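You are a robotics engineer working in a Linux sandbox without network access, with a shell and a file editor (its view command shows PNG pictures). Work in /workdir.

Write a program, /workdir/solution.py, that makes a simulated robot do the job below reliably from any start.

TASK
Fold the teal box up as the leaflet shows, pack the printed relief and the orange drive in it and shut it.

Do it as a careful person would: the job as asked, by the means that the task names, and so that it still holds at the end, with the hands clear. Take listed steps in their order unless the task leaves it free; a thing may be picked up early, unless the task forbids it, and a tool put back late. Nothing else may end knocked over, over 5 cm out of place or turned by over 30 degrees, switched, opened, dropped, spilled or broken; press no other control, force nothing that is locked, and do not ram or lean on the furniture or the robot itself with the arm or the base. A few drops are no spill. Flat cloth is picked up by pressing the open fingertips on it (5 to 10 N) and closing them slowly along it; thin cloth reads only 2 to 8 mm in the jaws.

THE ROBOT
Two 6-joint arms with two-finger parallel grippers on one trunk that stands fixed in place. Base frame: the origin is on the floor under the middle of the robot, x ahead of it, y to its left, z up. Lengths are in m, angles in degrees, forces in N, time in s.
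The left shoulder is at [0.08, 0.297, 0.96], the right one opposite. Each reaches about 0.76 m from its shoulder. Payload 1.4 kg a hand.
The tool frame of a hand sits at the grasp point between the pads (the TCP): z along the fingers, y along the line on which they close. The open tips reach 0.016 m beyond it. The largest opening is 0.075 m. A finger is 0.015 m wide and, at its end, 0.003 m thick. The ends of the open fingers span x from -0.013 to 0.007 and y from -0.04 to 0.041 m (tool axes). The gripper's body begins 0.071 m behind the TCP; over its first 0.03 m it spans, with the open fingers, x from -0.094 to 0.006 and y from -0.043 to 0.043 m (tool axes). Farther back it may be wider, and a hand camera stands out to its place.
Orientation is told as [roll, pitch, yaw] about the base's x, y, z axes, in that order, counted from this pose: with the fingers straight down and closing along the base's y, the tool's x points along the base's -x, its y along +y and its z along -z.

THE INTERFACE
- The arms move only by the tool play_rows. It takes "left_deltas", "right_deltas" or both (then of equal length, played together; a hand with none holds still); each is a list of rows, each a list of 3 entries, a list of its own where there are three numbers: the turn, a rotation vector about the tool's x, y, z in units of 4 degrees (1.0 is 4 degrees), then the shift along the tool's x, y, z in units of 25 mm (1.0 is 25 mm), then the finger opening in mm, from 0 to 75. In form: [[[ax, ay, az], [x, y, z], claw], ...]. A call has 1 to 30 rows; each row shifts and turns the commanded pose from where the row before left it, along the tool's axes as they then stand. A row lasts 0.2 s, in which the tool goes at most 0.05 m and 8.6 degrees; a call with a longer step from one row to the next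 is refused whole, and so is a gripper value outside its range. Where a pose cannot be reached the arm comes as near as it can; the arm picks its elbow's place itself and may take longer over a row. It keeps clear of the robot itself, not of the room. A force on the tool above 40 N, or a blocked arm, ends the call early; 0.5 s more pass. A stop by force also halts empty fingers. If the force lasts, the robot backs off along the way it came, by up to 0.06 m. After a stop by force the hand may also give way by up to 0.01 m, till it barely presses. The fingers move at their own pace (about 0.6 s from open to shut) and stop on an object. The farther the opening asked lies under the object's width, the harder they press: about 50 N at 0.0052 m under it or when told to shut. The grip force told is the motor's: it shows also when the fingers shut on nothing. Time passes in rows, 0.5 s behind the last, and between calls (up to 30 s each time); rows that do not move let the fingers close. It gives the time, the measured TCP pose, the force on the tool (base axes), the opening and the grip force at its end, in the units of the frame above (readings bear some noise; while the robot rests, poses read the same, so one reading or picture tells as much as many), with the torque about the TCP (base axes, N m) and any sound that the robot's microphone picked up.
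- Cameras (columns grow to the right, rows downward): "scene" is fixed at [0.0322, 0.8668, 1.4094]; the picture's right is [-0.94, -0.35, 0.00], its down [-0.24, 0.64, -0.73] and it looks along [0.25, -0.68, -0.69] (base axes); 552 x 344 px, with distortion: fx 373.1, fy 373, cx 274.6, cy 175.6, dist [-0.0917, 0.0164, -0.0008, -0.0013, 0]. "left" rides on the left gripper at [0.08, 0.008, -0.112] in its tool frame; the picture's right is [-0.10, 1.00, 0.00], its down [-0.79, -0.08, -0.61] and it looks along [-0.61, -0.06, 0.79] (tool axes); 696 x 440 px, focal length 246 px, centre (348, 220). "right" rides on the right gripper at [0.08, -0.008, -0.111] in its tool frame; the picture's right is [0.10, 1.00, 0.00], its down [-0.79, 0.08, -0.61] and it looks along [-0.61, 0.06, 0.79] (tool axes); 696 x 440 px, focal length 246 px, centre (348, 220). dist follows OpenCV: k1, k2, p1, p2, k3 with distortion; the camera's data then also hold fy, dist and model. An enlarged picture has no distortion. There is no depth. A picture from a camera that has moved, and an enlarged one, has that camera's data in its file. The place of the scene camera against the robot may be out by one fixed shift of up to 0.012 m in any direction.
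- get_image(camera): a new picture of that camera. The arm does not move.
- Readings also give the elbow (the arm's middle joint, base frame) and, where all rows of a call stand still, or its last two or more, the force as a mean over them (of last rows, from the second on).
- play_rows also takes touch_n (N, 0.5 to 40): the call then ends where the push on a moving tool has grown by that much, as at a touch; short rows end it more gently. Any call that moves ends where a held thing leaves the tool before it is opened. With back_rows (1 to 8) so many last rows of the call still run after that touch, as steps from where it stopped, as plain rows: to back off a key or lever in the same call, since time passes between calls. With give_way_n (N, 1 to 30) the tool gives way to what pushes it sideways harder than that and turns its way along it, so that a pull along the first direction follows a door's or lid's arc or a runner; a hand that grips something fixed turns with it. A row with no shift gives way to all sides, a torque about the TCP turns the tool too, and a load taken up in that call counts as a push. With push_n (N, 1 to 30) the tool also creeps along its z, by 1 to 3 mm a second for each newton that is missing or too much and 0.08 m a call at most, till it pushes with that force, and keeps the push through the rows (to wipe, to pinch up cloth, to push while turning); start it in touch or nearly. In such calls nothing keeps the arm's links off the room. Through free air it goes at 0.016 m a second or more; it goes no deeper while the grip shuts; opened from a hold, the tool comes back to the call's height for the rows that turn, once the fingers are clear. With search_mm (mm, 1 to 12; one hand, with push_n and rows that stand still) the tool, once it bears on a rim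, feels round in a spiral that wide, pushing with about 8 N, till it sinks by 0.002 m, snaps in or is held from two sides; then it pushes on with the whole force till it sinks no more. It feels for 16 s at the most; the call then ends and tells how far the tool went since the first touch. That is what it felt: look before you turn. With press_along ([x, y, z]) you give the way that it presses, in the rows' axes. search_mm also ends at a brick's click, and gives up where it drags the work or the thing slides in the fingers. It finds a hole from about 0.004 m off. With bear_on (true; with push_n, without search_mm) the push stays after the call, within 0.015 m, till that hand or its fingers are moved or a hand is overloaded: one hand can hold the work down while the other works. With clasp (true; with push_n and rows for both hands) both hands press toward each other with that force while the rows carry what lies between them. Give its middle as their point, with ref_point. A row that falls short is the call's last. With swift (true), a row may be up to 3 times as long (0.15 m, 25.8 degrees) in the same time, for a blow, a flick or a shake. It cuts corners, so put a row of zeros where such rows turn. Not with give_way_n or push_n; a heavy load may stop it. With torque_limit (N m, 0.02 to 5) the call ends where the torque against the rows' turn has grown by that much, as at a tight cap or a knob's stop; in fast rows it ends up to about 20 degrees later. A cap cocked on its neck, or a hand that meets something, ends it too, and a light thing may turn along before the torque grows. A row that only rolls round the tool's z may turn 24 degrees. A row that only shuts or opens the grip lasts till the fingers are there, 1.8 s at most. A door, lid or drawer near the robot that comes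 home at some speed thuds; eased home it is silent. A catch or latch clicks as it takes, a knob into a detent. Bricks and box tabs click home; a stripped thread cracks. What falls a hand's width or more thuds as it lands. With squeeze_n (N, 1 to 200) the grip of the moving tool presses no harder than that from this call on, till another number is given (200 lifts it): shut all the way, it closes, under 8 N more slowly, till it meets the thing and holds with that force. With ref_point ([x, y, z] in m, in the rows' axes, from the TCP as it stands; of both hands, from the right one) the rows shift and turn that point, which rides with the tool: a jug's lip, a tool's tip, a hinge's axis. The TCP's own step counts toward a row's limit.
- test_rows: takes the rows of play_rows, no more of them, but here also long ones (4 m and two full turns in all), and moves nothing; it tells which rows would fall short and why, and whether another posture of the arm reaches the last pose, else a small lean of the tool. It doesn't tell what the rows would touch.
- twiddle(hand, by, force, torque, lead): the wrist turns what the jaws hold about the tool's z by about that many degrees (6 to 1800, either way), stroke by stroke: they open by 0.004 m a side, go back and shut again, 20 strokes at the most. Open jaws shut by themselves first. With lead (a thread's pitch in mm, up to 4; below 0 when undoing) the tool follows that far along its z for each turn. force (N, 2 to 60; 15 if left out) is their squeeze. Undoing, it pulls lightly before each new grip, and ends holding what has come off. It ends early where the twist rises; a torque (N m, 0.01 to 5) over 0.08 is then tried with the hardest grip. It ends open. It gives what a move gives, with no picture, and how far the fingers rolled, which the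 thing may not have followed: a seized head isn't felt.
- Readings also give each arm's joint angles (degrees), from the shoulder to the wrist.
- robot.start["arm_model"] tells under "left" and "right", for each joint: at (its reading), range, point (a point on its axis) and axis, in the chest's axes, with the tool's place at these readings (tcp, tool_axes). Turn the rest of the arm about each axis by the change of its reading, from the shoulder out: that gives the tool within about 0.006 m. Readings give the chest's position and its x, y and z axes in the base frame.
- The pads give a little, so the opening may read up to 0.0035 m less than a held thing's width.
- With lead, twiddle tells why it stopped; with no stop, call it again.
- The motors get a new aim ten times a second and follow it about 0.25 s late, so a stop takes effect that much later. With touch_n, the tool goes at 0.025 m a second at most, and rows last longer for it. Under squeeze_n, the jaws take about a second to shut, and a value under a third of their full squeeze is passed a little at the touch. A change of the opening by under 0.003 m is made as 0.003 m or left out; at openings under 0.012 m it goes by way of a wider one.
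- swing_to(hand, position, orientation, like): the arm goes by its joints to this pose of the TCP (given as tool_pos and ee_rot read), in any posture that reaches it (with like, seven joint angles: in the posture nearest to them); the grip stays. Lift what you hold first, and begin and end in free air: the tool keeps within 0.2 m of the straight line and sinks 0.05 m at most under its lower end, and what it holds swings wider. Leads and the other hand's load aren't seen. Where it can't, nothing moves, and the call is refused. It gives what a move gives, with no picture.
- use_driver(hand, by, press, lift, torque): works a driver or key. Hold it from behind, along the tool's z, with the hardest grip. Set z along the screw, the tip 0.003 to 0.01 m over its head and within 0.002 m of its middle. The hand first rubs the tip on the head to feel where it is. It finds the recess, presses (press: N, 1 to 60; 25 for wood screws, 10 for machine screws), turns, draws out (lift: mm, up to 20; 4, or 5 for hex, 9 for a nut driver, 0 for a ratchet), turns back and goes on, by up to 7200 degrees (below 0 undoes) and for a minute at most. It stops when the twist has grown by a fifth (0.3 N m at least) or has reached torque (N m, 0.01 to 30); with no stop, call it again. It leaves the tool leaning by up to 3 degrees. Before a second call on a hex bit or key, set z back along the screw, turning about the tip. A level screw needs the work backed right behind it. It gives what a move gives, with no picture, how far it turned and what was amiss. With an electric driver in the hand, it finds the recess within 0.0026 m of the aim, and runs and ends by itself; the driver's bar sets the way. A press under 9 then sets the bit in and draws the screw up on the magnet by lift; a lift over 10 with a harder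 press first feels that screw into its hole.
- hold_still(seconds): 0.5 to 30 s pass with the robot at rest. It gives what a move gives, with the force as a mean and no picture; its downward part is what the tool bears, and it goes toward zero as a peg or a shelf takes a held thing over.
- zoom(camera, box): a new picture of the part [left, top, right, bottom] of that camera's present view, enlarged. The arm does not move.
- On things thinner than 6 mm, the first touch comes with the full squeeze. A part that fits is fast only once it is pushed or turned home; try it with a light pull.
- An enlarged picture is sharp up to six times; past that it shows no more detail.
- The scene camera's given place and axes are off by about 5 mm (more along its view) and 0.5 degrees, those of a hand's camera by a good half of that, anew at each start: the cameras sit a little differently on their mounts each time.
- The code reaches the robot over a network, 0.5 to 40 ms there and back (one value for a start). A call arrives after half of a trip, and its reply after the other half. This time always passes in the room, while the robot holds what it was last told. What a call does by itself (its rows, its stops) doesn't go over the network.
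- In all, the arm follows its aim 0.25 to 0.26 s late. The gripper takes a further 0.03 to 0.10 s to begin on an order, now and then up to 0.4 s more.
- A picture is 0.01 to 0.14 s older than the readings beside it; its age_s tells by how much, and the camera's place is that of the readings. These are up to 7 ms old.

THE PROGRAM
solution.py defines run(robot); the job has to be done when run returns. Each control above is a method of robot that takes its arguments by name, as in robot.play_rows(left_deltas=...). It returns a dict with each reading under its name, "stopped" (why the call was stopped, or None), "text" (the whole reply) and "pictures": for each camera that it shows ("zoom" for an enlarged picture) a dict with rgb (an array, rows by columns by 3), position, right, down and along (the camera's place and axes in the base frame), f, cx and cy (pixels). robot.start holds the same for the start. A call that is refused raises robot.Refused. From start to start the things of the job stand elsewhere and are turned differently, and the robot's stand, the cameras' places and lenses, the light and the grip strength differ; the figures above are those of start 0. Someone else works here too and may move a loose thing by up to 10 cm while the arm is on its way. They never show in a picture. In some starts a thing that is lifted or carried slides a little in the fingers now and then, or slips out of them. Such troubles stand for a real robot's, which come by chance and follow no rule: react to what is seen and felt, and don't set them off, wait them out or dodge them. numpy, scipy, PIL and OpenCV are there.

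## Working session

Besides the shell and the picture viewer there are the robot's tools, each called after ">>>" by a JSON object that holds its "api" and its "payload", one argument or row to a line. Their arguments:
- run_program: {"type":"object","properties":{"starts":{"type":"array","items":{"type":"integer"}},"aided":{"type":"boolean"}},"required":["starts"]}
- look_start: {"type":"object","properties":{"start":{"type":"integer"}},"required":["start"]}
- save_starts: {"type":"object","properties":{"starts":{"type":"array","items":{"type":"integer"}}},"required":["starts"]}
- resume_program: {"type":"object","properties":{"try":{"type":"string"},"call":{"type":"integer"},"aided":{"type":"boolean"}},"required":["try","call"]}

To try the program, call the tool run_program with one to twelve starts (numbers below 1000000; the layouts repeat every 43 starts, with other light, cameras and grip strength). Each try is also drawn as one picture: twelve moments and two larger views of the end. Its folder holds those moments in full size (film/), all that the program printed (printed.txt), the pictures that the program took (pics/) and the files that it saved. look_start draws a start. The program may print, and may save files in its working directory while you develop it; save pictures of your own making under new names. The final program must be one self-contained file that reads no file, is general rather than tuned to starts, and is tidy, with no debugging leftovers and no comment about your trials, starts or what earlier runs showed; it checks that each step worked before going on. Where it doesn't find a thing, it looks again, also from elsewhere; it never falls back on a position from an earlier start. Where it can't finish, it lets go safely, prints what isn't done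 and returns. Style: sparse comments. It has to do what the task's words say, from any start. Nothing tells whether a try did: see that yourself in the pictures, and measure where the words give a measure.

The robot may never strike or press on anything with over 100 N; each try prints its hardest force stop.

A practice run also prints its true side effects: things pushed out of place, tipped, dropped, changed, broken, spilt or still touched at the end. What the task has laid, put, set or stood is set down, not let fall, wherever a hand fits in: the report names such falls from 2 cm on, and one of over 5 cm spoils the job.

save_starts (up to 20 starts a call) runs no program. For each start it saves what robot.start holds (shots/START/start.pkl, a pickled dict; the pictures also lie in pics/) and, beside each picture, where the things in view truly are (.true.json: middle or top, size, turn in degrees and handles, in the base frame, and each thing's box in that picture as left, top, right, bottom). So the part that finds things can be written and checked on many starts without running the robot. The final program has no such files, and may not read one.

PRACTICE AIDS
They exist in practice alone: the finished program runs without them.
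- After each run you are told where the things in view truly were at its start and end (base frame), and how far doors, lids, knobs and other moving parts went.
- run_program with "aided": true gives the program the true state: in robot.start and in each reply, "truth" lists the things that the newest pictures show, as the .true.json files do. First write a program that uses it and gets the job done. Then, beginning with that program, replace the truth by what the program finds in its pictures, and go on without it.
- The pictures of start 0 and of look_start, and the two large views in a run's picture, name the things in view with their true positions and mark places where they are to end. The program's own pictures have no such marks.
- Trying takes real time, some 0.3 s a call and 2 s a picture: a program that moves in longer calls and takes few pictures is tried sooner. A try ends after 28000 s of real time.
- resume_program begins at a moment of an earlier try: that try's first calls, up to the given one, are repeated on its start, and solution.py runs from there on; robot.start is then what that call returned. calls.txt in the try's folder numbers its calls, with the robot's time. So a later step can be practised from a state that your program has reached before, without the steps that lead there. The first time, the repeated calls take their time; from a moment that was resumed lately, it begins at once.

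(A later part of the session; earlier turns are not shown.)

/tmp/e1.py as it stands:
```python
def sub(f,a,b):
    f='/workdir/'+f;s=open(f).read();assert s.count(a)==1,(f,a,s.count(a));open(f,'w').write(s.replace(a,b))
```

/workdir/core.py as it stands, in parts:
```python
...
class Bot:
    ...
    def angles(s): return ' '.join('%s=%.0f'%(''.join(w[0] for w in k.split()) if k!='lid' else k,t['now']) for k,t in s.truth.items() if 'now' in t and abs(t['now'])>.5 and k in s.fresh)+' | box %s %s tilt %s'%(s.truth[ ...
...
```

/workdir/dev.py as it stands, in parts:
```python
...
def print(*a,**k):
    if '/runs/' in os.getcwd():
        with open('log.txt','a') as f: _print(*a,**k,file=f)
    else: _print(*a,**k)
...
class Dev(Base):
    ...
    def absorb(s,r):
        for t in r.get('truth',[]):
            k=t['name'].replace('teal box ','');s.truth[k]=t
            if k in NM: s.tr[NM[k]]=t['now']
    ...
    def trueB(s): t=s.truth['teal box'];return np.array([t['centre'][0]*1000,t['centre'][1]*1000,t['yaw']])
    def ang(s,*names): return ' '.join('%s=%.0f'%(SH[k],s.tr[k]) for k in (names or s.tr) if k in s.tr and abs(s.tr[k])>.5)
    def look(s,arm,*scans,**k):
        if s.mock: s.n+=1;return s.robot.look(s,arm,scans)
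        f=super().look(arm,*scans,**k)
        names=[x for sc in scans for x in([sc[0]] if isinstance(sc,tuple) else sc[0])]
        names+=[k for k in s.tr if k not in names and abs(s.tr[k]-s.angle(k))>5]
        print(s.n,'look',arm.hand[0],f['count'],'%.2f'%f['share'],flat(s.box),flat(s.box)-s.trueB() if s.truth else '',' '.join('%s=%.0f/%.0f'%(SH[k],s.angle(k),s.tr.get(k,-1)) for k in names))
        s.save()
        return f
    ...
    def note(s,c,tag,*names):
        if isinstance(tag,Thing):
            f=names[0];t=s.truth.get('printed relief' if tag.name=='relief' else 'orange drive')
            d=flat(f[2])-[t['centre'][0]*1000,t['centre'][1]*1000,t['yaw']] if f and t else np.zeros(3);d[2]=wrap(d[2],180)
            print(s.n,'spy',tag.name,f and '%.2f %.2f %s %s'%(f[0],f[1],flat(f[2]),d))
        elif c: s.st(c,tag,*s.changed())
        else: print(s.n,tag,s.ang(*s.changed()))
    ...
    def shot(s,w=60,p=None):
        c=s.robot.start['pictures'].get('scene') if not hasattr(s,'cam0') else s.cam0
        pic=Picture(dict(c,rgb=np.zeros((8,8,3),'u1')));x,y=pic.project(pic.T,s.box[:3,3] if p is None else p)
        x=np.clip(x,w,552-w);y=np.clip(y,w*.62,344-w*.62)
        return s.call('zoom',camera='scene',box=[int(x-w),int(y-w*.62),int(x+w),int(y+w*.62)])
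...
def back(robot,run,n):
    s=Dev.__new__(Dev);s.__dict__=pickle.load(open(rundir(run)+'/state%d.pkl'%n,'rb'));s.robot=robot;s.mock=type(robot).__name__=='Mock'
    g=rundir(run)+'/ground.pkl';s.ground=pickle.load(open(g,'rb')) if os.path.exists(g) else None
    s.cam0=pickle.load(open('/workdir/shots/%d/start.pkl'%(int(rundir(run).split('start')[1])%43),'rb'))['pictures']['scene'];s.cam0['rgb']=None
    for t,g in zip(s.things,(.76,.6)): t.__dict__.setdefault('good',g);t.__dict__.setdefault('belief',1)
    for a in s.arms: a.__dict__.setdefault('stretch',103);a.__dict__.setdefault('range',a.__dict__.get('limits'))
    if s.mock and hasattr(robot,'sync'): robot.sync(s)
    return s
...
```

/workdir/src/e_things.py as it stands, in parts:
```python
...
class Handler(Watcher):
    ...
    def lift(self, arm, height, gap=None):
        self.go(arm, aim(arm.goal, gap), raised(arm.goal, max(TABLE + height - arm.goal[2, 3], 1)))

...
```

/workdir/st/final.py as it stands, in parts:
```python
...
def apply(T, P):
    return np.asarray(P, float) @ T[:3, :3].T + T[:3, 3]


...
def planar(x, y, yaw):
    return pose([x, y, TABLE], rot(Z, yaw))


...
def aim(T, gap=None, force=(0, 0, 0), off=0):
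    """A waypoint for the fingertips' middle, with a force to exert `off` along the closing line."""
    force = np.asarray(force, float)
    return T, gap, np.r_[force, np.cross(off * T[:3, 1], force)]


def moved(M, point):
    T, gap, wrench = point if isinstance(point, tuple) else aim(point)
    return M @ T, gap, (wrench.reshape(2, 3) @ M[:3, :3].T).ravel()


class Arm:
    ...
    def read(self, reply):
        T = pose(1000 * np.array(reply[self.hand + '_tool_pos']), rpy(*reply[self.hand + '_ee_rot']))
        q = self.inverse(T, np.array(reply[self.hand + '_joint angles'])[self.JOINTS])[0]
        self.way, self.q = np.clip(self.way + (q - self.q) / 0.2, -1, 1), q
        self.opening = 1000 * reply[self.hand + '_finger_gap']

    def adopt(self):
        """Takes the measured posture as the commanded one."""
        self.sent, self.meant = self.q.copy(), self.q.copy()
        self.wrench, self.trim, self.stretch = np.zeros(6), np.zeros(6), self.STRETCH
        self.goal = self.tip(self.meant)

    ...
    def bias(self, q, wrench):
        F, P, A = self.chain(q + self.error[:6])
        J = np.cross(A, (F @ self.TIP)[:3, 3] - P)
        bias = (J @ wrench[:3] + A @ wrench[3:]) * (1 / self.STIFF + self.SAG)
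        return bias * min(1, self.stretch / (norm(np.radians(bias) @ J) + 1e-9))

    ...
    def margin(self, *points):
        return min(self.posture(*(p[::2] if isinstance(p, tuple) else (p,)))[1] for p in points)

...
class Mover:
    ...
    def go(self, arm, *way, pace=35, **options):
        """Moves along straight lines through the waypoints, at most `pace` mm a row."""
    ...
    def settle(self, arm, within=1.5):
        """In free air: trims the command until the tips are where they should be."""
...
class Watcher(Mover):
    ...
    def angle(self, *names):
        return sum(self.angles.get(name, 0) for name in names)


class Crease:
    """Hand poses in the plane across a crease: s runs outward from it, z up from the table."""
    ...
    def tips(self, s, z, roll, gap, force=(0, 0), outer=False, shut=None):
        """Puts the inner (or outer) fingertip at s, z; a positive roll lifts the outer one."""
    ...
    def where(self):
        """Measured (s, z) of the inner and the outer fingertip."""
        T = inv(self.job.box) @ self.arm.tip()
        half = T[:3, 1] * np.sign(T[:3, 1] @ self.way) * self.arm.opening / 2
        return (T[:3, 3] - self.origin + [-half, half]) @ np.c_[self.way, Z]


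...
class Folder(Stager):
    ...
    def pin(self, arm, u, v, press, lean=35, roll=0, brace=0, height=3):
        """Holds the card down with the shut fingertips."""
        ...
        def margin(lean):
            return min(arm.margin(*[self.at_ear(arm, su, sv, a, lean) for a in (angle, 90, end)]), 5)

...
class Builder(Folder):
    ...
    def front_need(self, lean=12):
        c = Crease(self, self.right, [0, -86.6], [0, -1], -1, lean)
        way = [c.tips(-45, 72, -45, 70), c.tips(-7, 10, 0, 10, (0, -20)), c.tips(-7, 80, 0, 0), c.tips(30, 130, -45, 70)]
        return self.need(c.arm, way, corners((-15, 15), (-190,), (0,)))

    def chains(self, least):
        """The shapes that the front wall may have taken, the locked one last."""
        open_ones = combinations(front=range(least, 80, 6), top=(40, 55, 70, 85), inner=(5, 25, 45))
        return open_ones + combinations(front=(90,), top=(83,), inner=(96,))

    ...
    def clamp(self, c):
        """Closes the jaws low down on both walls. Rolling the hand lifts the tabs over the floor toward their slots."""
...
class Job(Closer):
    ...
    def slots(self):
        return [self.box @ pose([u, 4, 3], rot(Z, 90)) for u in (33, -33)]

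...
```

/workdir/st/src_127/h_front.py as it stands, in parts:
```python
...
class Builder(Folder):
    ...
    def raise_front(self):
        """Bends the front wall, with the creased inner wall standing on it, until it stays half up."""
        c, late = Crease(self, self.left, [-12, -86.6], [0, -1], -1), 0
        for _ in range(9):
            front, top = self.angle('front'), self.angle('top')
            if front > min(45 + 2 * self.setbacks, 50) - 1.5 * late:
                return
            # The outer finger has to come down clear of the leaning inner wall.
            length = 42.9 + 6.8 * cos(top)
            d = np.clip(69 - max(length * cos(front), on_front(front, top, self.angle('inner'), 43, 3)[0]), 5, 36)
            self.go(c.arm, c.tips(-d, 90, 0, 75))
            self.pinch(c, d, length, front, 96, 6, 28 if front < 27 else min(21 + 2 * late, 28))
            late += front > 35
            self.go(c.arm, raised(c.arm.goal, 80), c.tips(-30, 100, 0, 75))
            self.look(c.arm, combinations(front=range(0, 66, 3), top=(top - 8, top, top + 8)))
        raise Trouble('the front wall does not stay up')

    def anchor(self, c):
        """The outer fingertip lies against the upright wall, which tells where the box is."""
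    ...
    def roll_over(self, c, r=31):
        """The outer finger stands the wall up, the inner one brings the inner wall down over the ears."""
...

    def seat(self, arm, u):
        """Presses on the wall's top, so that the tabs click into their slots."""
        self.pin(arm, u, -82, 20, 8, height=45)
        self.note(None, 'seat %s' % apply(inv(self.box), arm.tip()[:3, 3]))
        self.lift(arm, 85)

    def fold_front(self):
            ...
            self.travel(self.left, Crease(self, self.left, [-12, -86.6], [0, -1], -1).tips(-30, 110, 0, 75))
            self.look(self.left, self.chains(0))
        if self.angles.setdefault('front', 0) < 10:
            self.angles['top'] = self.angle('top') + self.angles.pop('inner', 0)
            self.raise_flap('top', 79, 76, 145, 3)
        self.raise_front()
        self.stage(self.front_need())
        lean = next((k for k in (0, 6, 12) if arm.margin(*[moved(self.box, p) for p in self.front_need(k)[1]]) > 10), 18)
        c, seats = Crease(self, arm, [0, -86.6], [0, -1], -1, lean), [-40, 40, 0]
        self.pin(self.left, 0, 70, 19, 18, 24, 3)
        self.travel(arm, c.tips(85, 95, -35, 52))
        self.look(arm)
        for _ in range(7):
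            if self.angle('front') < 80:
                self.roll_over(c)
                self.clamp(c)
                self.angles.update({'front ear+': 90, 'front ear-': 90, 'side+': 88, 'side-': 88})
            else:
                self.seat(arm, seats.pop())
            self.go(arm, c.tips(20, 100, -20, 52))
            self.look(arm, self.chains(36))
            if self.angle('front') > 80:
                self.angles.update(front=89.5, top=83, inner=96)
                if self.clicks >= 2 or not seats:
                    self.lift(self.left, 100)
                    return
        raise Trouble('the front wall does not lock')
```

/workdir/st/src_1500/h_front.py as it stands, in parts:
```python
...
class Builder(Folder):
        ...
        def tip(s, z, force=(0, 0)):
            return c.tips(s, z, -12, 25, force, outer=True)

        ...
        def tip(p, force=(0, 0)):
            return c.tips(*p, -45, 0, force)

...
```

```bash
cd /workdir && cat src/g_fold.py src/j_job.py
```

```text
from f_stage import *


class Folder(Stager):
    """The hand moves that bend the card."""
    draw = 7.7

    def pin(self, arm, u, v, press, lean=35, roll=0, brace=0, height=3):
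        """Holds the card down with the shut fingertips."""
        options = [self.facing(arm, apply(self.box, [u, v, height]), lean + k, 0, -roll * arm.side)
                   for k in (0, -5, 5, -10, 10, -15, 15, -20)]
        T = next((T for T in options if arm.margin(aim(T, 0, -press * Z), raised(T, 90)) > 4), options[0])
        self.travel(arm, raised(T, 90), 0)
        self.go(arm, raised(T, 10))
        self.settle(arm, 3)
        self.go(arm, raised(T, -3), aim(T, 0, -press * Z), aim(T, 0, -press * Z - brace * self.box[:3, 1]), pace=4)

    def land(self, c, d, roll, height, gap=75):
        self.go(c.arm, c.tips(-d, height, roll, gap))
        self.settle(c.arm)
        self.go(c.arm, c.tips(-d, 7, roll, gap), pace=9)

    def let_go(self, c, d, roll):
        gap = c.arm.opening
        way = ((roll, 10, 20, 12), (roll, 20, 35, 10), (roll - 4, 65, 70, 8), (roll / 2, 75, 75, 6))
        self.go(c.arm, *[c.tips(-d, 3, r, min(gap + wide, 75), (0, -force), shut=min(gap + wider, 75))
                         for r, wide, wider, force in way],
                c.tips(-d, 4, 7, 75, (0, -2)), c.tips(-d, 12, 0, 75))

    def catch(self, c, length, attempt, jointed, d=17, press=23):
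        """Lifts a flat flap by friction on its edge, with the outer tip just down on the table."""
        arm, origin, gap = c.arm, c.origin, length + d
        squeeze, drop = ((16, 2.2), (13, 2.7), (17, 1.8), (12, 2.2), (14, 3.1))[attempt % 5]
        if self.ground.support(apply(self.box, [origin + length * c.way])) < -15:
            drop += 2
        # The arm's springs pull less toward the robot than away from it.
        far = self.box[0, :3] @ c.way > 0.5
        force = (-self.draw if far else -5, -press)
        tilt = -atan2(drop, gap + 6)
        self.land(c, d, tilt, 14, gap + 6)
        arm.stretch = 136
        self.go(arm, *[c.tips(-d, 3, tilt, gap + 6, (0, -k)) for k in (0, 5, press)], pace=2)
        inner, outer = c.where()
        c.origin = origin + (inner + [d, -3]) @ [c.way, Z]
        tilt = -atan2(2 * drop - (inner - outer)[1], gap + 3)
        self.go(arm, c.tips(-d, 3, tilt, gap + 6, force), *[c.tips(-d, 3, tilt, gap, force, shut=length)] * 4, squeeze_n=squeeze)
        self.note(c, 'sq')
        c.origin = origin + (c.where()[0] + [d, -3]) @ [c.way, Z]
        rolls = range(0, 13, 3) if jointed else range(0, 15, 2) if far else range(0, 25, 3)
        self.go(arm, *[c.tips(-d, 3, roll, arm.opening, force, shut=length) for roll in rolls])
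        arm.stretch = 122
        if far:
            self.go(arm, *[c.tips(-d, 3, roll, arm.opening, force, shut=length) for roll in (16, 18, 20)])
        elif jointed:
            # Squeezed hard, a flap with a second crease in it would buckle there.
            self.note(c, 'half')
            self.go(arm, *[c.tips(-d, 3, roll, arm.opening, (-1, -press), shut=length)
                           for roll in (12, 12, 15, 18, 21, 24, 27)], squeeze_n=8)
        self.note(c, 'roll')
        if far and c.where()[0, 0] < -d - 16:
            # The card slid on the table.
            self.draw = max(self.draw - 1.2, 5)
        self.let_go(c, d, 20 if far else 24)
        c.origin, arm.stretch = origin, arm.STRETCH

    def pinch(self, c, d, length, angle, end, seconds, top=28, press=22):
        """Bends a flap further: one tip bears on the box, d from the crease, and the hand rolls the other under the edge."""
        arm, origin = c.arm, c.origin
        gap = d + length * cos(angle) + 1.5 * sin(angle)

        def bear(roll, gap, shut=None, force=press):
            return c.tips(-d, 3, roll, gap, (0, -force), shut=shut)

        self.land(c, d, -1, length * sin(angle) + 12)
        self.go(arm, bear(-1, 75, force=0), bear(-1, 75, force=5), bear(-1, 75),
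                *[bear(-1, gap, gap - 8)] * (4 if gap > 62 else 7), pace=2, squeeze_n=5)
        self.note(c, 'sq')
        c.origin = origin + (c.where()[0] + [d, -3]) @ [c.way, Z]
        lever = d + np.clip(arm.opening - gap, -6, 6)
        height = length * sin(angle) - 1.5 - 1.5 * cos(angle) + arm.opening * sin(1)
        way = []
        for roll in (*np.linspace(2, top, 9), top):
            rise = min(lever * sin(roll) + height + 1.5 * cos(roll), 0.9 * length)
            gap = lever * cos(roll) + np.sqrt(length ** 2 - rise ** 2) + 1.5 * sin(angle) - 1 - 2.5 * roll / top
            way.append(bear(roll, min(gap, arm.opening), gap))
        self.go(arm, *way, squeeze_n=14)
        self.note(c, 'roll')
        if rise > 0.82 * length and end > top + 90:
            last = (lever * sin(end) + 1.5) / sin(end - top) - 2
            self.go(arm, *[bear(top, g) for g in np.linspace(gap, min(last, gap), 7)], squeeze_n=20)
            self.note(c, 'over')
        self.hold(seconds if rise > 0.82 * length else 2)
        self.let_go(c, d, top)
        c.origin = origin

    def overfold(self, c, length, angle, end, seconds, crush, pull):
        """Closes the jaws over a standing flap, to lay it in past the upright."""
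        edge = length * cos(angle) + 1.5
        d = min(68 - edge, c.room)

        def bear(roll, gap, share=1.0):
            return c.tips(-d, 3, roll, gap, -share * np.array([pull, 18 + min(pull, 3)]))

        def sweep():
            for a in np.linspace(93, end, int((end - 93) / 7) + 2):
                s, z = 0.72 * length * ray(a) + 1.5 * ray(a - 90) + [d, -1.5]
                roll = min(a - 88, 28, atan2(z, s))
                yield roll, (d * sin(a) + 1.5 + 1.5 * cos(a)) / sin(a - roll)

        self.land(c, d, 0, length + 10)
        self.go(c.arm, bear(0, 75, 0), bear(0, 75), pace=2, squeeze_n=30)
        self.go(c.arm, *[bear(0, gap) for gap in np.arange(d + edge, d + 3, -5)], *[bear(*k) for k in sweep()])
        self.note(c, 'overfold')
        slip = np.clip(c.where()[0, 0] + d, 0, 9) * (end < 150)
        d -= slip
        path = list(sweep())
        if slip > 3:
            self.go(c.arm, *[bear(*path[-1])] * 3)
            self.note(c, 'more')
        if crush and angle > 68 and d > 46:
            self.crush(c, crush, seconds)
        else:
            self.hold(seconds)
        self.go(c.arm, *[bear(roll, gap + 6, 0.55) for roll, gap in path[:2:-2]], bear(8, 70, 0.45), c.tips(-d, 8, 0, 75))

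    def crush(self, c, press, seconds):
        """Leans on the laid-in flap with the outer tip alone."""
        gap, reach = c.arm.opening, c.where()[1] - [0, 1.5]
        way = [c.tips(*([0, 1.5] + norm(reach) * ray(atan2(*reach[::-1]) + k)), roll, gap - k / 3,
                      (-0.21 * press, -press), outer=True)
               for k, roll in ((4, 26), (9, 22), (15, 16), (20, 10))]
        self.go(c.arm, *way)
        self.note(c, 'crush')
        self.hold(seconds)
        self.note(c, 'held')
        self.go(c.arm, *way[2::-1])

    def crease(self, name):
        """The crease of a flap that one hand can raise, and the flap's length."""
        if name == 'top':
            return Crease(self, self.left, [-12, -129.5], [0, -1], -1, room=36), 47.1
        s = -1 if name[-1] == '-' else 1
        at, way, flip, length = {'side': ([81.5 * s, 30], [s, 0], s, 41.8), 'wing': ([77.1 * s, 221], [s, 0], -s, 33.5),
                                 'flap': ([0, 292.5], [0, 1], 1, 32)}[name[:4]]
        return Crease(self, self.left, at, way, flip), length

    def flap_need(self, name):
        c, length = self.crease(name)
        way = [c.tips(length - 69, 3, -3, 75, (0, -22)), c.tips(-44, 3, 28, 50, (0, -22))]
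        beyond = c.origin + (length + 14) * c.way + np.outer([-15, 15], np.cross(Z, c.way))
        return self.need(c.arm, way, beyond, c.origin - 17 * c.way)

    def raise_flap(self, name, wanted, enough, end, seconds, crush=0):
        """Bends a flap again and again until it stays up."""
        (c, length), folds, place, most = self.crease(name), 0, self.box[:2, 3], 110
        # A flat flap can look slightly raised; if it is untouched, or a pinch has not helped, it counts as flat.
        doubtful = self.angle(name) < 5

        def view(angle):
            # An edge tells little while it moves along the line of sight, or while the flap is seen edge on.
            slanted = name == 'top' or name == 'side+' and angle < 5.5 or name[:4] == 'wing' and angle > 54
            return c.tips(-60, 75, 20, 75) if slanted else c.tips(-35, 75, 0, 75)

        self.lift(c.arm, 70)
        self.travel(c.arm, view(self.angle(name)))
        for attempt in range(27):
            self.look(c.arm, (name, 0, most))
            angle = self.angle(name)
            most = min(2 * angle + 50, 110)
            if angle >= (enough if folds else wanted) or folds == 4 or attempt == 26:
                break
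            if self.ground.support(apply(self.box, [c.origin - 17 * c.way])) < 11:
                raise Trouble('the box is too near the edge')
            if norm(self.box[:2, 3] - place) > 25 and not self.suits(self.flap_need(name)):
                raise Trouble('the box has slid away')
            if angle < (2.5 if attempt > 3 and attempt % 3 == 1 else 5.5) or angle < 13 and doubtful:
                self.catch(c, length, attempt, name == 'top')
                doubtful = False
            elif angle < (63 if name == 'top' else 54):
                doubtful = True
                self.pinch(c, min(69 - length * cos(angle), 0.78 * c.room), length, max(angle, 5.5), min(end, 135), seconds)
            else:
                flat_down = end > 150
                self.overfold(c, length, angle, min(end + 4 * folds * flat_down, 170), min(seconds * (1 + folds), 25),
                              crush, (3 + folds) * flat_down)
                folds += 1
            self.go(c.arm, raised(c.arm.goal, 50), view(angle))
        if angle < enough - 4:
            raise Trouble('the %s does not stay up' % name.strip('+-'))

    def at_ear(self, arm, su, sv, a, lean=0, tilt=0, back=0, r=36):
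        """The shut fingers behind an ear. The tip starts low and ahead of the finger; a push higher up would bend the side."""
        side, v, early = self.angle('side+' if su > 0 else 'side-'), sv * Y, max(cos(a), 0)
        up, inward = su * cos(side) * X + sin(side) * Z, cos(side) * Z - su * sin(side) * X
        hinge = np.array([81.5 * su, 83.2 * sv, 1.5]) + (14 - 7 * early) * up
        p = apply(self.box, hinge + r * (cos(a) * v + sin(a) * inward) + (6 + back) * (sin(a) * v - cos(a) * inward))
        T = self.facing(arm, p, lean, -np.clip(wrap(sv * 90 + flat(self.box)[2] - arm.bearing(p)), -112, 112))
        return pose(p, rot(self.box[:3, 1], -tilt * early) @ T[:3, :3])

    def before_ear(self, arm, su, sv, angle, lean=0):
        slant = su * (inv(self.box) @ self.at_ear(arm, su, sv, 0, lean))[0, 0]
        sprawl = 30 * max(cos(self.angle('side+' if su > 0 else 'side-')), 0)
        T = self.at_ear(arm, su, sv, angle, lean, 0, 18 + cos(angle) * max(34 * slant, sprawl))
        return raised(T, max(TABLE + 8 - T[2, 3], 0))

    def ear_need(self, sv):
        arm = self.left if sv > 0 else self.right
        return self.need(arm, [self.before_ear(arm, -1, sv, 0)])

    def push_ear(self, arm, su, sv, angle, end, seconds):
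        """Sweeps an ear inward."""
        def margin(lean):
            return min(arm.margin(*[self.at_ear(arm, su, sv, a, lean) for a in (angle, 90, end)]), 5)

        lean = max((0, 8, 16, 24, 32, 40), key=margin)
        tilt = next((k for k in (12, 8, 4) if su < 0 and arm.margin(self.at_ear(arm, su, sv, angle, lean, k)) > 3), 0)
        start = self.before_ear(arm, su, sv, angle, lean)
        self.travel(arm, raised(start, 60), 0)
        self.go(arm, start)
        self.settle(arm, 2.5)
        self.go(arm, *[self.at_ear(arm, su, sv, a, lean, tilt) for a in np.linspace(angle, end, int((end - angle) / 10) + 2)])
        self.note(None, 'ear %d %d' % (lean, tilt))
        self.hold(seconds)
        way = [self.at_ear(arm, su, sv, a, lean) for a in np.linspace(end, 60, 6)]
        self.go(arm, *way, raised(way[-1], 85))

    def fold_ears(self, sv, wanted, end, seconds):
        arm = self.left if sv > 0 else self.right
        helper, names = self.other(arm), [('back ear' if sv > 0 else 'front ear') + k for k in '+-']
        self.lift(arm, 120)
        self.park(arm)
        self.pin(helper, 0, -105 * sv, 12, 35, 10)
        for su, name in zip((1, -1), names):
            for attempt in range(3):
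                if self.angle(name) < wanted:
                    self.push_ear(arm, su, sv, self.angle(name), min(end + 5 * attempt, 170), seconds * (1 + attempt))
                    self.look(arm, (name, 0, 120))
        self.lift(helper, 100)
        if min(map(self.angle, names)) < wanted - 8:
            raise Trouble('an ear does not stay in')
from i_lid import *


class Job(Closer):
    """The leaflet's steps in their order; a step that goes wrong is taken up again from what is seen."""

    def prepare(self):
        self.ground, self.views = None, []
        first = [self.picture(arm, self.robot.start['pictures'][arm.hand]) for arm in self.arms if not self.setbacks]
        views = self.find_box(*first[:1])
        self.park(self.right)
        self.calibrate(self.left, views)
        self.park(self.left)
        self.calibrate(self.right, [])
        self.survey()

    def fold_sides(self):
        names = ['side+', 'side-', 'wing+', 'wing-']
        for k, name in enumerate(names[:2]):
            if self.angle(name) < 78:
                self.stage(*map(self.flap_need, names[k:]), self.front_need(), within=None if self.angles else 10)
                self.park(self.right)
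                self.raise_flap(name, 84, 82, 138, 8, 20)

    def tuck_ears(self):
        for sv, *how in ((1, 88, 163, 4), (-1, 80, 152, 3)):
            self.stage(self.ear_need(sv), self.ear_need(-1), self.front_need(), self.flap_need('top'))
            self.fold_ears(sv, *how)

    def build_front(self):
        self.lift(self.left, 120)
        self.park(self.left)
        self.search(self.things)
        self.clear([self.box])
        self.stage(self.front_need())
        self.fold_front()

    def crease_lid(self):
        self.lift(self.right, 120)
        self.park(self.right)
        for name, *how in (('wing+', 88, 87, 161, 8), ('wing-', 88, 87, 163, 8), ('flap', 48, 48, 105, 2)):
            if self.angle(name) < how[0]:
                self.stage(self.flap_need(name), self.flap_need('wing-'), self.pack_need(), *self.lid_needs())
                self.raise_flap(name, *how)

    def slots(self):
        return [self.box @ pose([u, 4, 3], rot(Z, 90)) for u in (33, -33)]

    def pack_need(self):
        return self.need(self.right, [raised(self.grip(self.slots()[0], 35), h) for h in (0, 65)])

    def packed(self, thing):
        u, v, _ = np.abs(apply(inv(self.box), apply(thing.pose, thing.corners)) - [0, 5, 0]).max(0)
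        return thing.boxed() and max(u, v) < 73

    def inspect(self):
        """Looks into the box from above."""
        arm = self.left
        self.lift(arm, 130)
        self.travel(arm, self.facing(arm, apply(self.box, [0, 25, 150]), -8), 75)
        self.look(arm)
        pic, inside = self.picture(arm), norm(Ground.GRID - self.box[:3, 3], axis=2) < 75
        for thing in self.things:
            found = thing.find(pic, arm.eye(), inside, 3)
            self.note(None, thing, found)
            if found:
                thing.pose = found[2]
            elif thing.boxed():
                thing.pose = None
        self.park(arm)
        self.search([thing for thing in self.things if thing.pose is None])

    def pack(self):
        self.stage(self.pack_need(), *self.lid_needs())
        self.inspect()
        for _ in range(12):
            loose = [thing for thing in self.things if not self.packed(thing)]
            if not loose:
                return
            thing = min(loose, key=lambda thing: (not thing.boxed(), thing.pose[0, 3]))
            if not thing.boxed():
                self.locate(thing)
            free = [Q for Q in self.slots() if thing.distance(Q, self.others(thing)) > 3]
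            if thing.boxed():
                free.sort(key=lambda Q: norm((Q - thing.pose)[:3, 3]))
                if not self.carry(thing, free[:1], (30, 25, 35), 12):
                    self.pull(thing, free)
            elif not self.carry(thing, free, (30, 35, 25, 40), 58):
                self.shift_aside(thing, [self.box])
                continue
            self.lift(self.right, 120)
            self.park(self.right)
            self.inspect()
        raise Trouble('the things are not in the box')

    def recover(self):
        """Sets down what is held, and draws both hands back."""
        for arm in self.arms[::-1]:
            try:
                arm.goal = arm.tip(arm.meant)
                if arm is self.right and self.held and arm.opening > 45:
                    self.bring(*self.held, 62)
                    self.put(self.held[0])
                self.held = None
                away = max(arm.goal @ pose(-55 * Z), raised(arm.goal, 55), key=lambda T: min(arm.margin(T), 2))
                self.go(arm, *[aim(arm.goal, min(arm.opening + 8, 75))] * 2, away, pace=12)
                self.lift(arm, 150)
                self.park(arm)
            except Trouble as trouble:
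                print('While drawing back:', trouble)

    def resume(self):
        """Finds the box and the things again after a mishap."""
        if self.ground and 'back' not in self.angles:
            try:
                fit = self.overlook(120)
            except Trouble:
                self.find_box()
                fit = self.overlook(25)
            for name in [name for name in self.angles if name[-1] in '+-']:
                if fit['share'] < 0.66 and (name[:4] == 'wing' or 'inner' not in self.angles):
                    fit = self.look(self.left, (name, 0, 110))
            lost = [thing for thing in self.things if thing.pose is None]
            if lost:
                self.park(self.left)
                self.search(lost)

    def withdraw(self):
        for arm in self.arms:
            self.lift(arm, 130)
            self.park(arm)

    def work(self):
        steps = [(self.prepare, 'find the box and the things'), (self.fold_sides, 'raise the sides'),
                 (self.tuck_ears, 'fold the ears in'), (self.build_front, 'roll the front wall over'),
                 (self.crease_lid, 'raise the wings and the flap'), (self.pack, 'pack the relief and the drive'),
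                 (self.shut, 'shut the lid'), (self.withdraw, 'draw the hands back')]
        for k, (step, _) in enumerate(steps):
            for self.setbacks in range(8):
                try:
                    if self.setbacks:
                        self.resume()
                    step()
                    break
                except (Trouble, np.linalg.LinAlgError) as trouble:
                    print('Trouble:', trouble)
                    self.recover()
            else:
                print('Not done:', '; '.join(words for _, words in steps[k:]))
                return
        print('The box is folded, packed and shut.')


def run(robot):
    Job(robot).work()
```

```bash
cd /workdir && cat > st/fix784.py <<'EOF'
import sys; sys.path.insert(0,'/workdir')
from dev import *
def setup(robot,pinned):
    j=back(robot,(128,784),40);j.absorb(robot.start);j.n=1000
    for a in j.arms: a.read(robot.start);a.adopt();a.gap=min(a.opening,75)
    j.box=planar(*j.trueB());j.angles={k:v for k,v in j.tr.items() if abs(v)>3}
    print('start',j.trueB(),j.ang(),robot.start.get('heard'),j.left.opening,j.right.opening)
    if pinned:
        a=j.left;a.gap=0;a.wrench=aim(a.goal,0,-19*Z-3*j.box[:3,1])[2];a.sent=a.q+a.bias(a.q,a.wrench)
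    return j
EOF
cat > solution.py <<'EOF'
import sys; sys.path.insert(0,'/workdir/st')
from fix784 import *
def run(robot):
    j=setup(robot,True);arm=j.right
    j.look(arm,[{}])
    lean = next((k for k in (0, 6, 12) if arm.margin(*[moved(j.box, p) for p in j.front_need(k)[1]]) > 10), 18)
    c=Crease(j,arm,[0,-86.6],[0,-1],-1,lean);j.clicks=0
    print('lean',lean);j.shot()
    j.go(arm,c.tips(9,70,0,50,outer=True));j.settle(arm,2.5)
    j.go(arm,c.tips(9,8,0,50,outer=True),pace=9);j.note(c,'down')
    j.clamp(c)
    j.go(arm, c.tips(20, 100, -20, 52))
    j.look(arm, j.chains(36));print(j.ang(),j.clicks);j.shot()
EOF
```

```text
(no output)
```

>>> {"api": "resume_program", "payload": {
  "try": "runs/127_start784",
  "call": 484,
  "aided": true
}}

```text
start 784: the program ran to its end; ended at 747 s after 14 calls; force stops 0; side effects: scan box is still touched; picture: runs/129_start784/film.png
truly, at the start (base frame, m): teal box middle [0.447, -0.016, 0.741], turned -27.0 degrees; printed relief middle [0.389, -0.267, 0.752], turned 79.0 degrees; teal box inside top [0.448, -0.014, 0.743], turned -27.0 degrees; orange drive middle [0.628, -0.201, 0.749], turned -34.0 degrees; teal box left side middle [0.355, 0.03, 0.741], turned to 0.0 degrees (shut 90.0, open 0.0); teal box left back ear middle [0.404, 0.126, 0.741], turned to 0.0 degrees (shut 90.0, open 0.0); teal box inner wall middle [0.376, -0.157, 0.741], turned to 0.0 degrees (shut 90.0, open 0.0); teal box wall top middle [0.387, -0.135, 0.741], turned to -0.0 degrees (shut 90.0, open 0.0); teal box left front ear middle [0.306, -0.068, 0.741], turned to -0.0 degrees (shut 90.0, open 0.0); teal box front wall middle [0.398, -0.113, 0.741], turned to -0.0 degrees (shut 90.0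, open 0.0); teal box back wall middle [0.496, 0.081, 0.741], turned to -0.0 degrees (shut 90.0, open 0.0); teal box left lid wing middle [0.46, 0.217, 0.741], turned to 0.0 degrees (shut 90.0, open 0.0); teal box right front ear middle [0.489, -0.161, 0.741], turned to -0.0 degrees (shut 90.0, open 0.0); teal box lid middle [0.542, 0.173, 0.741], turned to 0.0 degrees (shut 90.0, open 0.0); teal box right side middle [0.539, -0.062, 0.741], turned to 0.0 degrees (shut 90.0, open 0.0); teal box right back ear middle [0.587, 0.034, 0.741], turned to 0.0 degrees (shut 90.0, open 0.0)
truly, at the end (base frame, m): teal box middle [0.367, 0.152, 0.741], turned 2.0 degrees; printed relief middle [0.389, -0.267, 0.752], turned 79.0 degrees; teal box inside top [0.367, 0.154, 0.743], turned 2.0 degrees; orange drive middle [0.628, -0.201, 0.749], turned -34.0 degrees; teal box back wall middle [0.364, 0.261, 0.742], turned to 0.3 degrees (shut 90.0, open 0.0); teal box right back ear middle [0.422, 0.236, 0.763], turned to 92.5 degrees (shut 90.0, open 0.0); teal box left back ear middle [0.307, 0.233, 0.763], turned to 92.1 degrees (shut 90.0, open 0.0); teal box wall top middle [0.369, 0.069, 0.785], turned to 82.6 degrees (shut 90.0, open 0.0); teal box front wall middle [0.369, 0.065, 0.763], turned to 89.3 degrees (shut 90.0, open 0.0); teal box inner wall middle [0.369, 0.073, 0.764], turned to 96.4 degrees (shut 90.0, open 0.0); teal box right side middle [0.449, 0.155, 0.763], turned to 88.6 degrees (shut 90.0, open 0.0); teal box left side middle [0.285, 0.15, 0.763], turned to 88.6 degrees (shut 90.0, open 0.0); teal box right front ear middle [0.424, 0.071, 0.764], turned to 89.5 degrees (shut 90.0, open 0.0); teal box left front ear middle [0.314, 0.067, 0.764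], turned to 89.5 degrees (shut 90.0, open 0.0); teal box lid middle [0.361, 0.363, 0.742], turned to -0.3 degrees (shut 90.0, open 0.0); teal box right lid wing middle [0.454, 0.369, 0.742], turned to 0.1 degrees (shut 90.0, open 0.0)
truly, parts that move: teal box left side turns from 90 (shut) to 0 (open) degrees: 0 at the start, 0 to 147.5 on the way, 88.6 at the end; teal box left back ear turns from 90 (shut) to 0 (open) degrees: 0 at the start, -27.3 to 160.2 on the way, 92.1 at the end; teal box inner wall turns from 90 (shut) to 0 (open) degrees: 0 at the start, -1.1 to 108.7 on the way, 96.4 at the end; teal box wall top turns from 90 (shut) to 0 (open) degrees: -0 at the start, -0 to 141.8 on the way, 82.6 at the end; teal box left front ear turns from 90 (shut) to 0 (open) degrees: -0 at the start, -27.3 to 151.4 on the way, 89.5 at the end; teal box front wall turns from 90 (shut) to 0 (open) degrees: -0 at the start, -0.2 to 91.1 on the way, 89.3 at the end; teal box back wall turns from 90 (shut) to 0 (open) degrees: -0 at the start, -6.7 to 2.2 on the way, 0.3 at the end; teal box left lid wing turns from 90 (shut) to 0 (open) degrees: 0 at the start, 0 to 0.2 on the way, 0.2 at the end
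```

```bash
cd /workdir && cat runs/129_start784/log.txt; ls runs/129_start784/pics
```

```text
start [367. 152.   2.] s-=90 be-=92 inn=108 top=70 fe-=90 fro=90 fe+=90 s+=90 be+=92 None 0.0 52.3
1002 look r 201 0.62 [371.7 152.9   1.3] [ 4.7  0.9 -0.7] 
lean 6
1006 down in [-41.1  12.4] out [ 8.2 12.2] F [ 0.1  0.9 -0.2] gap 49.3 0 s-=90 be-=92 inn=108 top=70 fe-=90 fro=90 fe+=90 s+=90 be+=92
1007 low in [-35.5   3.8] out [1.8 3.4] F [-0.1 -0.5  6. ] gap 37.3 0 
1008 clamp in [-7.2  3.9] out [1.1 3.8] F [0.4 1.8 0.4] gap 8.3 58 top=72 s+=88
1009 eased in [-8.7  5.2] out [0.3 5.2] F [ 1.2  1.  12.8] gap 9.0 15 inn=106 top=75
1010 SOUND click, click
1013 look r 155 0.52 [375.4 156.7   2.3] [8.4 4.7 0.3] fro=91/89 top=83/83 inn=96/96
s-=89 be-=92 inn=96 top=83 fe-=90 fro=89 fe+=90 s+=89 be+=92 2
536_right.json
536_right.png
538_right.json
538_right.png
539_zoom.json
539_zoom.png
549_right.json
549_right.png
550_zoom.json
550_zoom.png
```

```bash
cd /workdir && for f in runs/12[0-6]_*/log.txt runs/119_*/log.txt runs/111_*/log.txt; do if grep -q ' clamp ' $f; then echo "$f: $(grep -E ' (clamp|lift|again|eased|seat|SOUND) ' $f | awk '{ if ($2=="SOUND") printf "[%s%s] ", $3,$4; else if ($2=="seat") {printf "%s ", $0} else if ($2!=">>") {printf "%s ", $2} }' | cut -c1-250)"; fi; done
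```

```text
runs/120_start1/log.txt: clamp eased [click,click] 
runs/120_start10/log.txt: clamp eased [click,click] 
runs/120_start11/log.txt: clamp eased [click,click] 
runs/120_start16/log.txt: clamp eased [click,click] 
runs/120_start17/log.txt: clamp eased [click,click] 
runs/120_start21/log.txt: clamp eased clamp eased [click,click] 751 seat [ -1.1 -78.8  49.7] top=86 inn=93 
runs/120_start25/log.txt: clamp eased [click,click] 
runs/120_start3/log.txt: clamp eased [click,click] 
runs/120_start4/log.txt: clamp eased [click,click] 
runs/120_start5/log.txt: clamp eased [click,click] 
runs/120_start7/log.txt: clamp eased [click,click] 
runs/120_start8/log.txt: clamp eased [click,click] 
runs/122_start26/log.txt: clamp eased [click,click] 
runs/122_start27/log.txt: clamp eased [click,click] 
runs/122_start28/log.txt: clamp eased [click,click] 
runs/122_start29/log.txt: clamp eased [click,click] 
runs/122_start30/log.txt: clamp eased [click,click] 
runs/122_start31/log.txt: clamp eased [click,click] 
runs/122_start50/log.txt: clamp eased [click,click] 
runs/122_start59/log.txt: clamp eased [click,click] 
runs/122_start61/log.txt: clamp eased [click,click] 
runs/122_start63/log.txt: clamp eased [click,click] 
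runs/122_start64/log.txt: clamp eased [click,click] 
runs/122_start67/log.txt: clamp eased [click,click] 
runs/126_start107/log.txt: clamp eased [click,click] 
runs/126_start111/log.txt: clamp eased [click,click] 
runs/126_start118/log.txt: clamp eased [click,click] 
runs/126_start121/log.txt: clamp eased [click,click] 
runs/126_start122/log.txt: clamp eased [click,click] 
runs/126_start123/log.txt: clamp eased [click,click] 
runs/126_start124/log.txt: [click,click] clamp 
runs/126_start125/log.txt: clamp eased [click,click] 
runs/126_start127/log.txt: clamp eased [click,click] 
runs/126_start128/log.txt: clamp eased [click,click] 
runs/126_start89/log.txt: clamp eased [click,click] 
runs/126_start93/log.txt: clamp eased [click,click] 
runs/119_start0/log.txt: clamp eased [click,click] 
runs/119_start12/log.txt: clamp [click,click] eased 
runs/119_start19/log.txt: clamp eased [click,click] 
runs/119_start2/log.txt: [click,click] clamp 
runs/119_start22/log.txt: clamp eased [click,click] 
runs/119_start25/log.txt: clamp eased [click,click] 
runs/119_start3/log.txt: clamp eased [click,click] 
runs/119_start5/log.txt: clamp [click,click] eased 
runs/119_start9/log.txt: clamp eased [click,click] 
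runs/111_start12/log.txt: clamp eased [click,click] 
runs/111_start16/log.txt: clamp [click,click] eased 
runs/111_start19/log.txt: clamp eased [click,click] 
runs/111_start21/log.txt: clamp eased [click,click] 
runs/111_start22/log.txt: clamp eased [click,click] 604 seat [  2.1 -79.6  53.6] top=84 inn=95 
runs/111_start25/log.txt: clamp eased [click,click] 
runs/111_start26/log.txt: clamp eased [click,click] 
runs/111_start27/log.txt: clamp eased [click,click] 
runs/111_start28/log.txt: clamp eased [click,click] 
runs/111_start29/log.txt: clamp eased [click,click] 
runs/111_start30/log.txt: clamp eased [click,click] 
runs/111_start31/log.txt: clamp eased [click,click] 
```

```bash
cd /workdir && python3 - <<'EOF'
import cv2,numpy as np
a=[cv2.imread('runs/129_start784/pics/'+n+'.png') for n in ('536_right','549_right','539_zoom','550_zoom')]
a=[cv2.resize(x,(696,440)) for x in a]
cv2.imwrite('v/m.png',np.vstack([np.hstack(a[:2]),np.hstack(a[2:])]))
EOF
```

```text
(no output)
```

View /workdir/v/m.png

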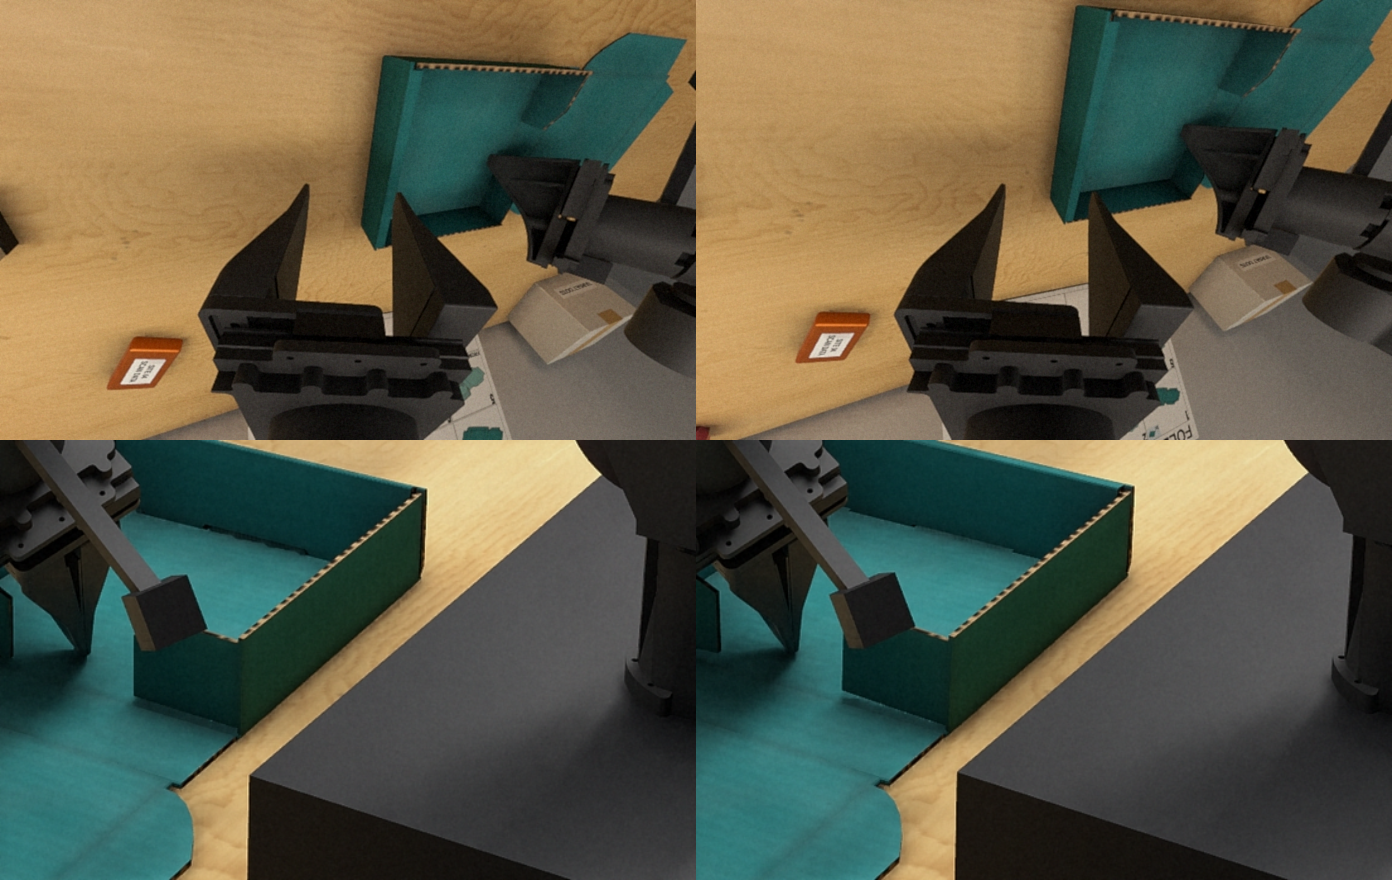

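```bash
cd /workdir
python3 - <<'EOF'
exec(open('/tmp/e1.py').read())
sub('src/h_front.py','''    def seat(self, arm, u):
        """Presses on the wall's top, so that the tabs click into their slots."""
        self.pin(arm, u, -82, 20, 8, height=45)
        self.note(None, 'seat %s' % apply(inv(self.box), arm.tip()[:3, 3]))
        self.lift(arm, 85)
''','''    def straddle(self, c):
        self.go(c.arm, c.tips(9, 70, 0, 50, outer=True))
        self.settle(c.arm, 2.5)
        self.go(c.arm, c.tips(9, 8, 0, 50, outer=True), pace=9)

    def seat(self, c):
        """Presses on the wall's top, so that the tabs click into their slots."""
        self.go(c.arm, *[c.tips(-4.5, 70, 0, 0)] * 3, c.tips(-4.5, 53, 0, 0))
        self.settle(c.arm, 1)
        self.note(c, 'above')
        self.go(c.arm, c.tips(-4.5, 42, 0, 0), *[c.tips(-4.5, 44, 0, 0, (0, -16))] * 3, pace=4)
        self.note(c, 'seat')
        self.go(c.arm, c.tips(-4.5, 70, 0, 0))

    def tug(self, c):
        """Pulls the wall's top outward: a locked wall stands, a loose one springs open."""
        self.go(c.arm, c.tips(-22, 70, 0, 75), c.tips(-22, 36, 0, 75))
        self.go(c.arm, c.tips(-6, 36, 0, 75), *[c.tips(-3, 36, 0, 75, (5, 0))] * 5, pace=6)
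        self.note(c, 'tug')
        self.go(c.arm, c.tips(c.where()[0, 0] - 3, 40, 0, 75), c.tips(c.where()[0, 0] - 3, 100, 0, 75), pace=12)
''')
sub('src/h_front.py','''        c, seats = Crease(self, arm, [0, -86.6], [0, -1], -1, lean), [-40, 40, 0]
''','''        c, silent = Crease(self, arm, [0, -86.6], [0, -1], -1, lean), 0
''')
sub('src/h_front.py','''        for _ in range(7):
            if self.angle('front') < 80:
                self.roll_over(c)
                self.clamp(c)
                self.angles.update({'front ear+': 90, 'front ear-': 90, 'side+': 88, 'side-': 88})
            else:
                self.seat(arm, seats.pop())
            self.go(arm, c.tips(20, 100, -20, 52))
''','''        for _ in range(9):
            silent = 0 if self.angle('front') < 80 else silent + 1
            if not silent:
                self.roll_over(c)
                self.clamp(c)
                self.angles.update({'front ear+': 90, 'front ear-': 90, 'side+': 88, 'side-': 88})
            elif silent < 4:
                self.straddle(c)
                self.clamp(c)
                if self.clicks < 2:
                    self.seat(c)
            else:
                self.tug(c)
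            self.go(arm, c.tips(20, 100, -20, 52))
''')
sub('src/h_front.py','''                if self.clicks >= 2 or not seats:''','''                if self.clicks >= 2 or silent == 4:''')
EOF
cat > solution.py <<'EOF'
import sys; sys.path.insert(0,'/workdir/st')
from fix784 import *
def run(robot):
    j=setup(robot,True);arm=j.right
    j.look(arm,[{}])
    c=Crease(j,arm,[0,-86.6],[0,-1],-1,6);j.clicks=0
    def see():
        j.go(arm, c.tips(20, 100, -20, 52))
        j.look(arm, j.chains(36));print(j.ang(),j.clicks)
    j.tug(c);see();j.shot()
    for _ in range(2):
        if j.angle('front')<80:
            j.roll_over(c);j.clamp(c);j.angles.update({'front ear+': 90, 'front ear-': 90, 'side+': 88, 'side-': 88});see()
    j.straddle(c);j.clamp(c);j.seat(c);see()
    j.tug(c);see();j.shot()
EOF
```

```text
(no output)
```

>>> {"api": "resume_program", "payload": {
  "try": "runs/127_start784",
  "call": 484,
  "aided": true
}}

```text
start 784: the program ran to its end; ended at 778 s after 34 calls; force stops 0; side effects: scan box is still touched; picture: runs/130_start784/film.png
truly, at the start (base frame, m): teal box middle [0.447, -0.016, 0.741], turned -27.0 degrees; printed relief middle [0.389, -0.267, 0.752], turned 79.0 degrees; teal box inside top [0.448, -0.014, 0.743], turned -27.0 degrees; orange drive middle [0.628, -0.201, 0.749], turned -34.0 degrees; teal box left side middle [0.355, 0.03, 0.741], turned to 0.0 degrees (shut 90.0, open 0.0); teal box left back ear middle [0.404, 0.126, 0.741], turned to 0.0 degrees (shut 90.0, open 0.0); teal box inner wall middle [0.376, -0.157, 0.741], turned to 0.0 degrees (shut 90.0, open 0.0); teal box wall top middle [0.387, -0.135, 0.741], turned to -0.0 degrees (shut 90.0, open 0.0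); teal box left front ear middle [0.306, -0.068, 0.741], turned to -0.0 degrees (shut 90.0, open 0.0); teal box front wall middle [0.398, -0.113, 0.741], turned to -0.0 degrees (shut 90.0, open 0.0); teal box back wall middle [0.496, 0.081, 0.741], turned to -0.0 degrees (shut 90.0, open 0.0); teal box left lid wing middle [0.46, 0.217, 0.741], turned to 0.0 degrees (shut 90.0, open 0.0); teal box right front ear middle [0.489, -0.161, 0.741], turned to -0.0 degrees (shut 90.0, open 0.0); teal box lid middle [0.542, 0.173, 0.741], turned to 0.0 degrees (shut 90.0, open 0.0); teal box right side middle [0.539, -0.062, 0.741], turned to 0.0 degrees (shut 90.0, open 0.0); teal box right back ear middle [0.587, 0.034, 0.741], turned to 0.0 degrees (shut 90.0, open 0.0)
truly, at the end (base frame, m): teal box middle [0.366, 0.152, 0.741], turned 2.0 degrees; printed relief middle [0.389, -0.267, 0.752], turned 79.0 degrees; teal box inside top [0.366, 0.154, 0.743], turned 2.0 degrees; orange drive middle [0.628, -0.201, 0.749], turned -34.0 degrees; teal box back wall middle [0.363, 0.26, 0.742], turned to 0.3 degrees (shut 90.0, open 0.0); teal box right back ear middle [0.421, 0.236, 0.763], turned to 92.5 degrees (shut 90.0, open 0.0); teal box left back ear middle [0.306, 0.232, 0.763], turned to 92.1 degrees (shut 90.0, open 0.0); teal box wall top middle [0.369, 0.068, 0.785], turned to 89.2 degrees (shut 90.0, open 0.0); teal box front wall middle [0.369, 0.065, 0.763], turned to 89.3 degrees (shut 90.0, open 0.0); teal box right side middle [0.448, 0.154, 0.763], turned to 89.0 degrees (shut 90.0, open 0.0); teal box inner wall middle [0.369, 0.072, 0.763], turned to 89.9 degrees (shut 90.0, open 0.0); teal box left side middle [0.285, 0.149, 0.763], turned to 89.0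 degrees (shut 90.0, open 0.0); teal box left front ear middle [0.314, 0.067, 0.763], turned to 89.5 degrees (shut 90.0, open 0.0); teal box lid middle [0.36, 0.363, 0.742], turned to -0.3 degrees (shut 90.0, open 0.0); teal box right lid wing middle [0.453, 0.369, 0.742], turned to 0.1 degrees (shut 90.0, open 0.0); teal box left lid wing middle [0.266, 0.363, 0.742], turned to 0.1 degrees (shut 90.0, open 0.0)
truly, parts that move: teal box left side turns from 90 (shut) to 0 (open) degrees: 0 at the start, 0 to 90.2 on the way, 89 at the end; teal box left back ear turns from 90 (shut) to 0 (open) degrees: 0 at the start, 0 to 92.1 on the way, 92.1 at the end; teal box inner wall turns from 90 (shut) to 0 (open) degrees: 0 at the start, 0 to 109.2 on the way, 89.9 at the end; teal box wall top turns from 90 (shut) to 0 (open) degrees: -0 at the start, -0 to 89.2 on the way, 89.2 at the end; teal box left front ear turns from 90 (shut) to 0 (open) degrees: -0 at the start, -0 to 89.6 on the way, 89.5 at the end; teal box front wall turns from 90 (shut) to 0 (open) degrees: -0 at the start, -0 to 89.9 on the way, 89.3 at the end; teal box back wall turns from 90 (shut) to 0 (open) degrees: -0 at the start, -0 to 0.3 on the way, 0.3 at the end; teal box left lid wing turns from 90 (shut) to 0 (open) degrees: 0 at the start, 0 to 0.1 on the way, 0.1 at the end
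```

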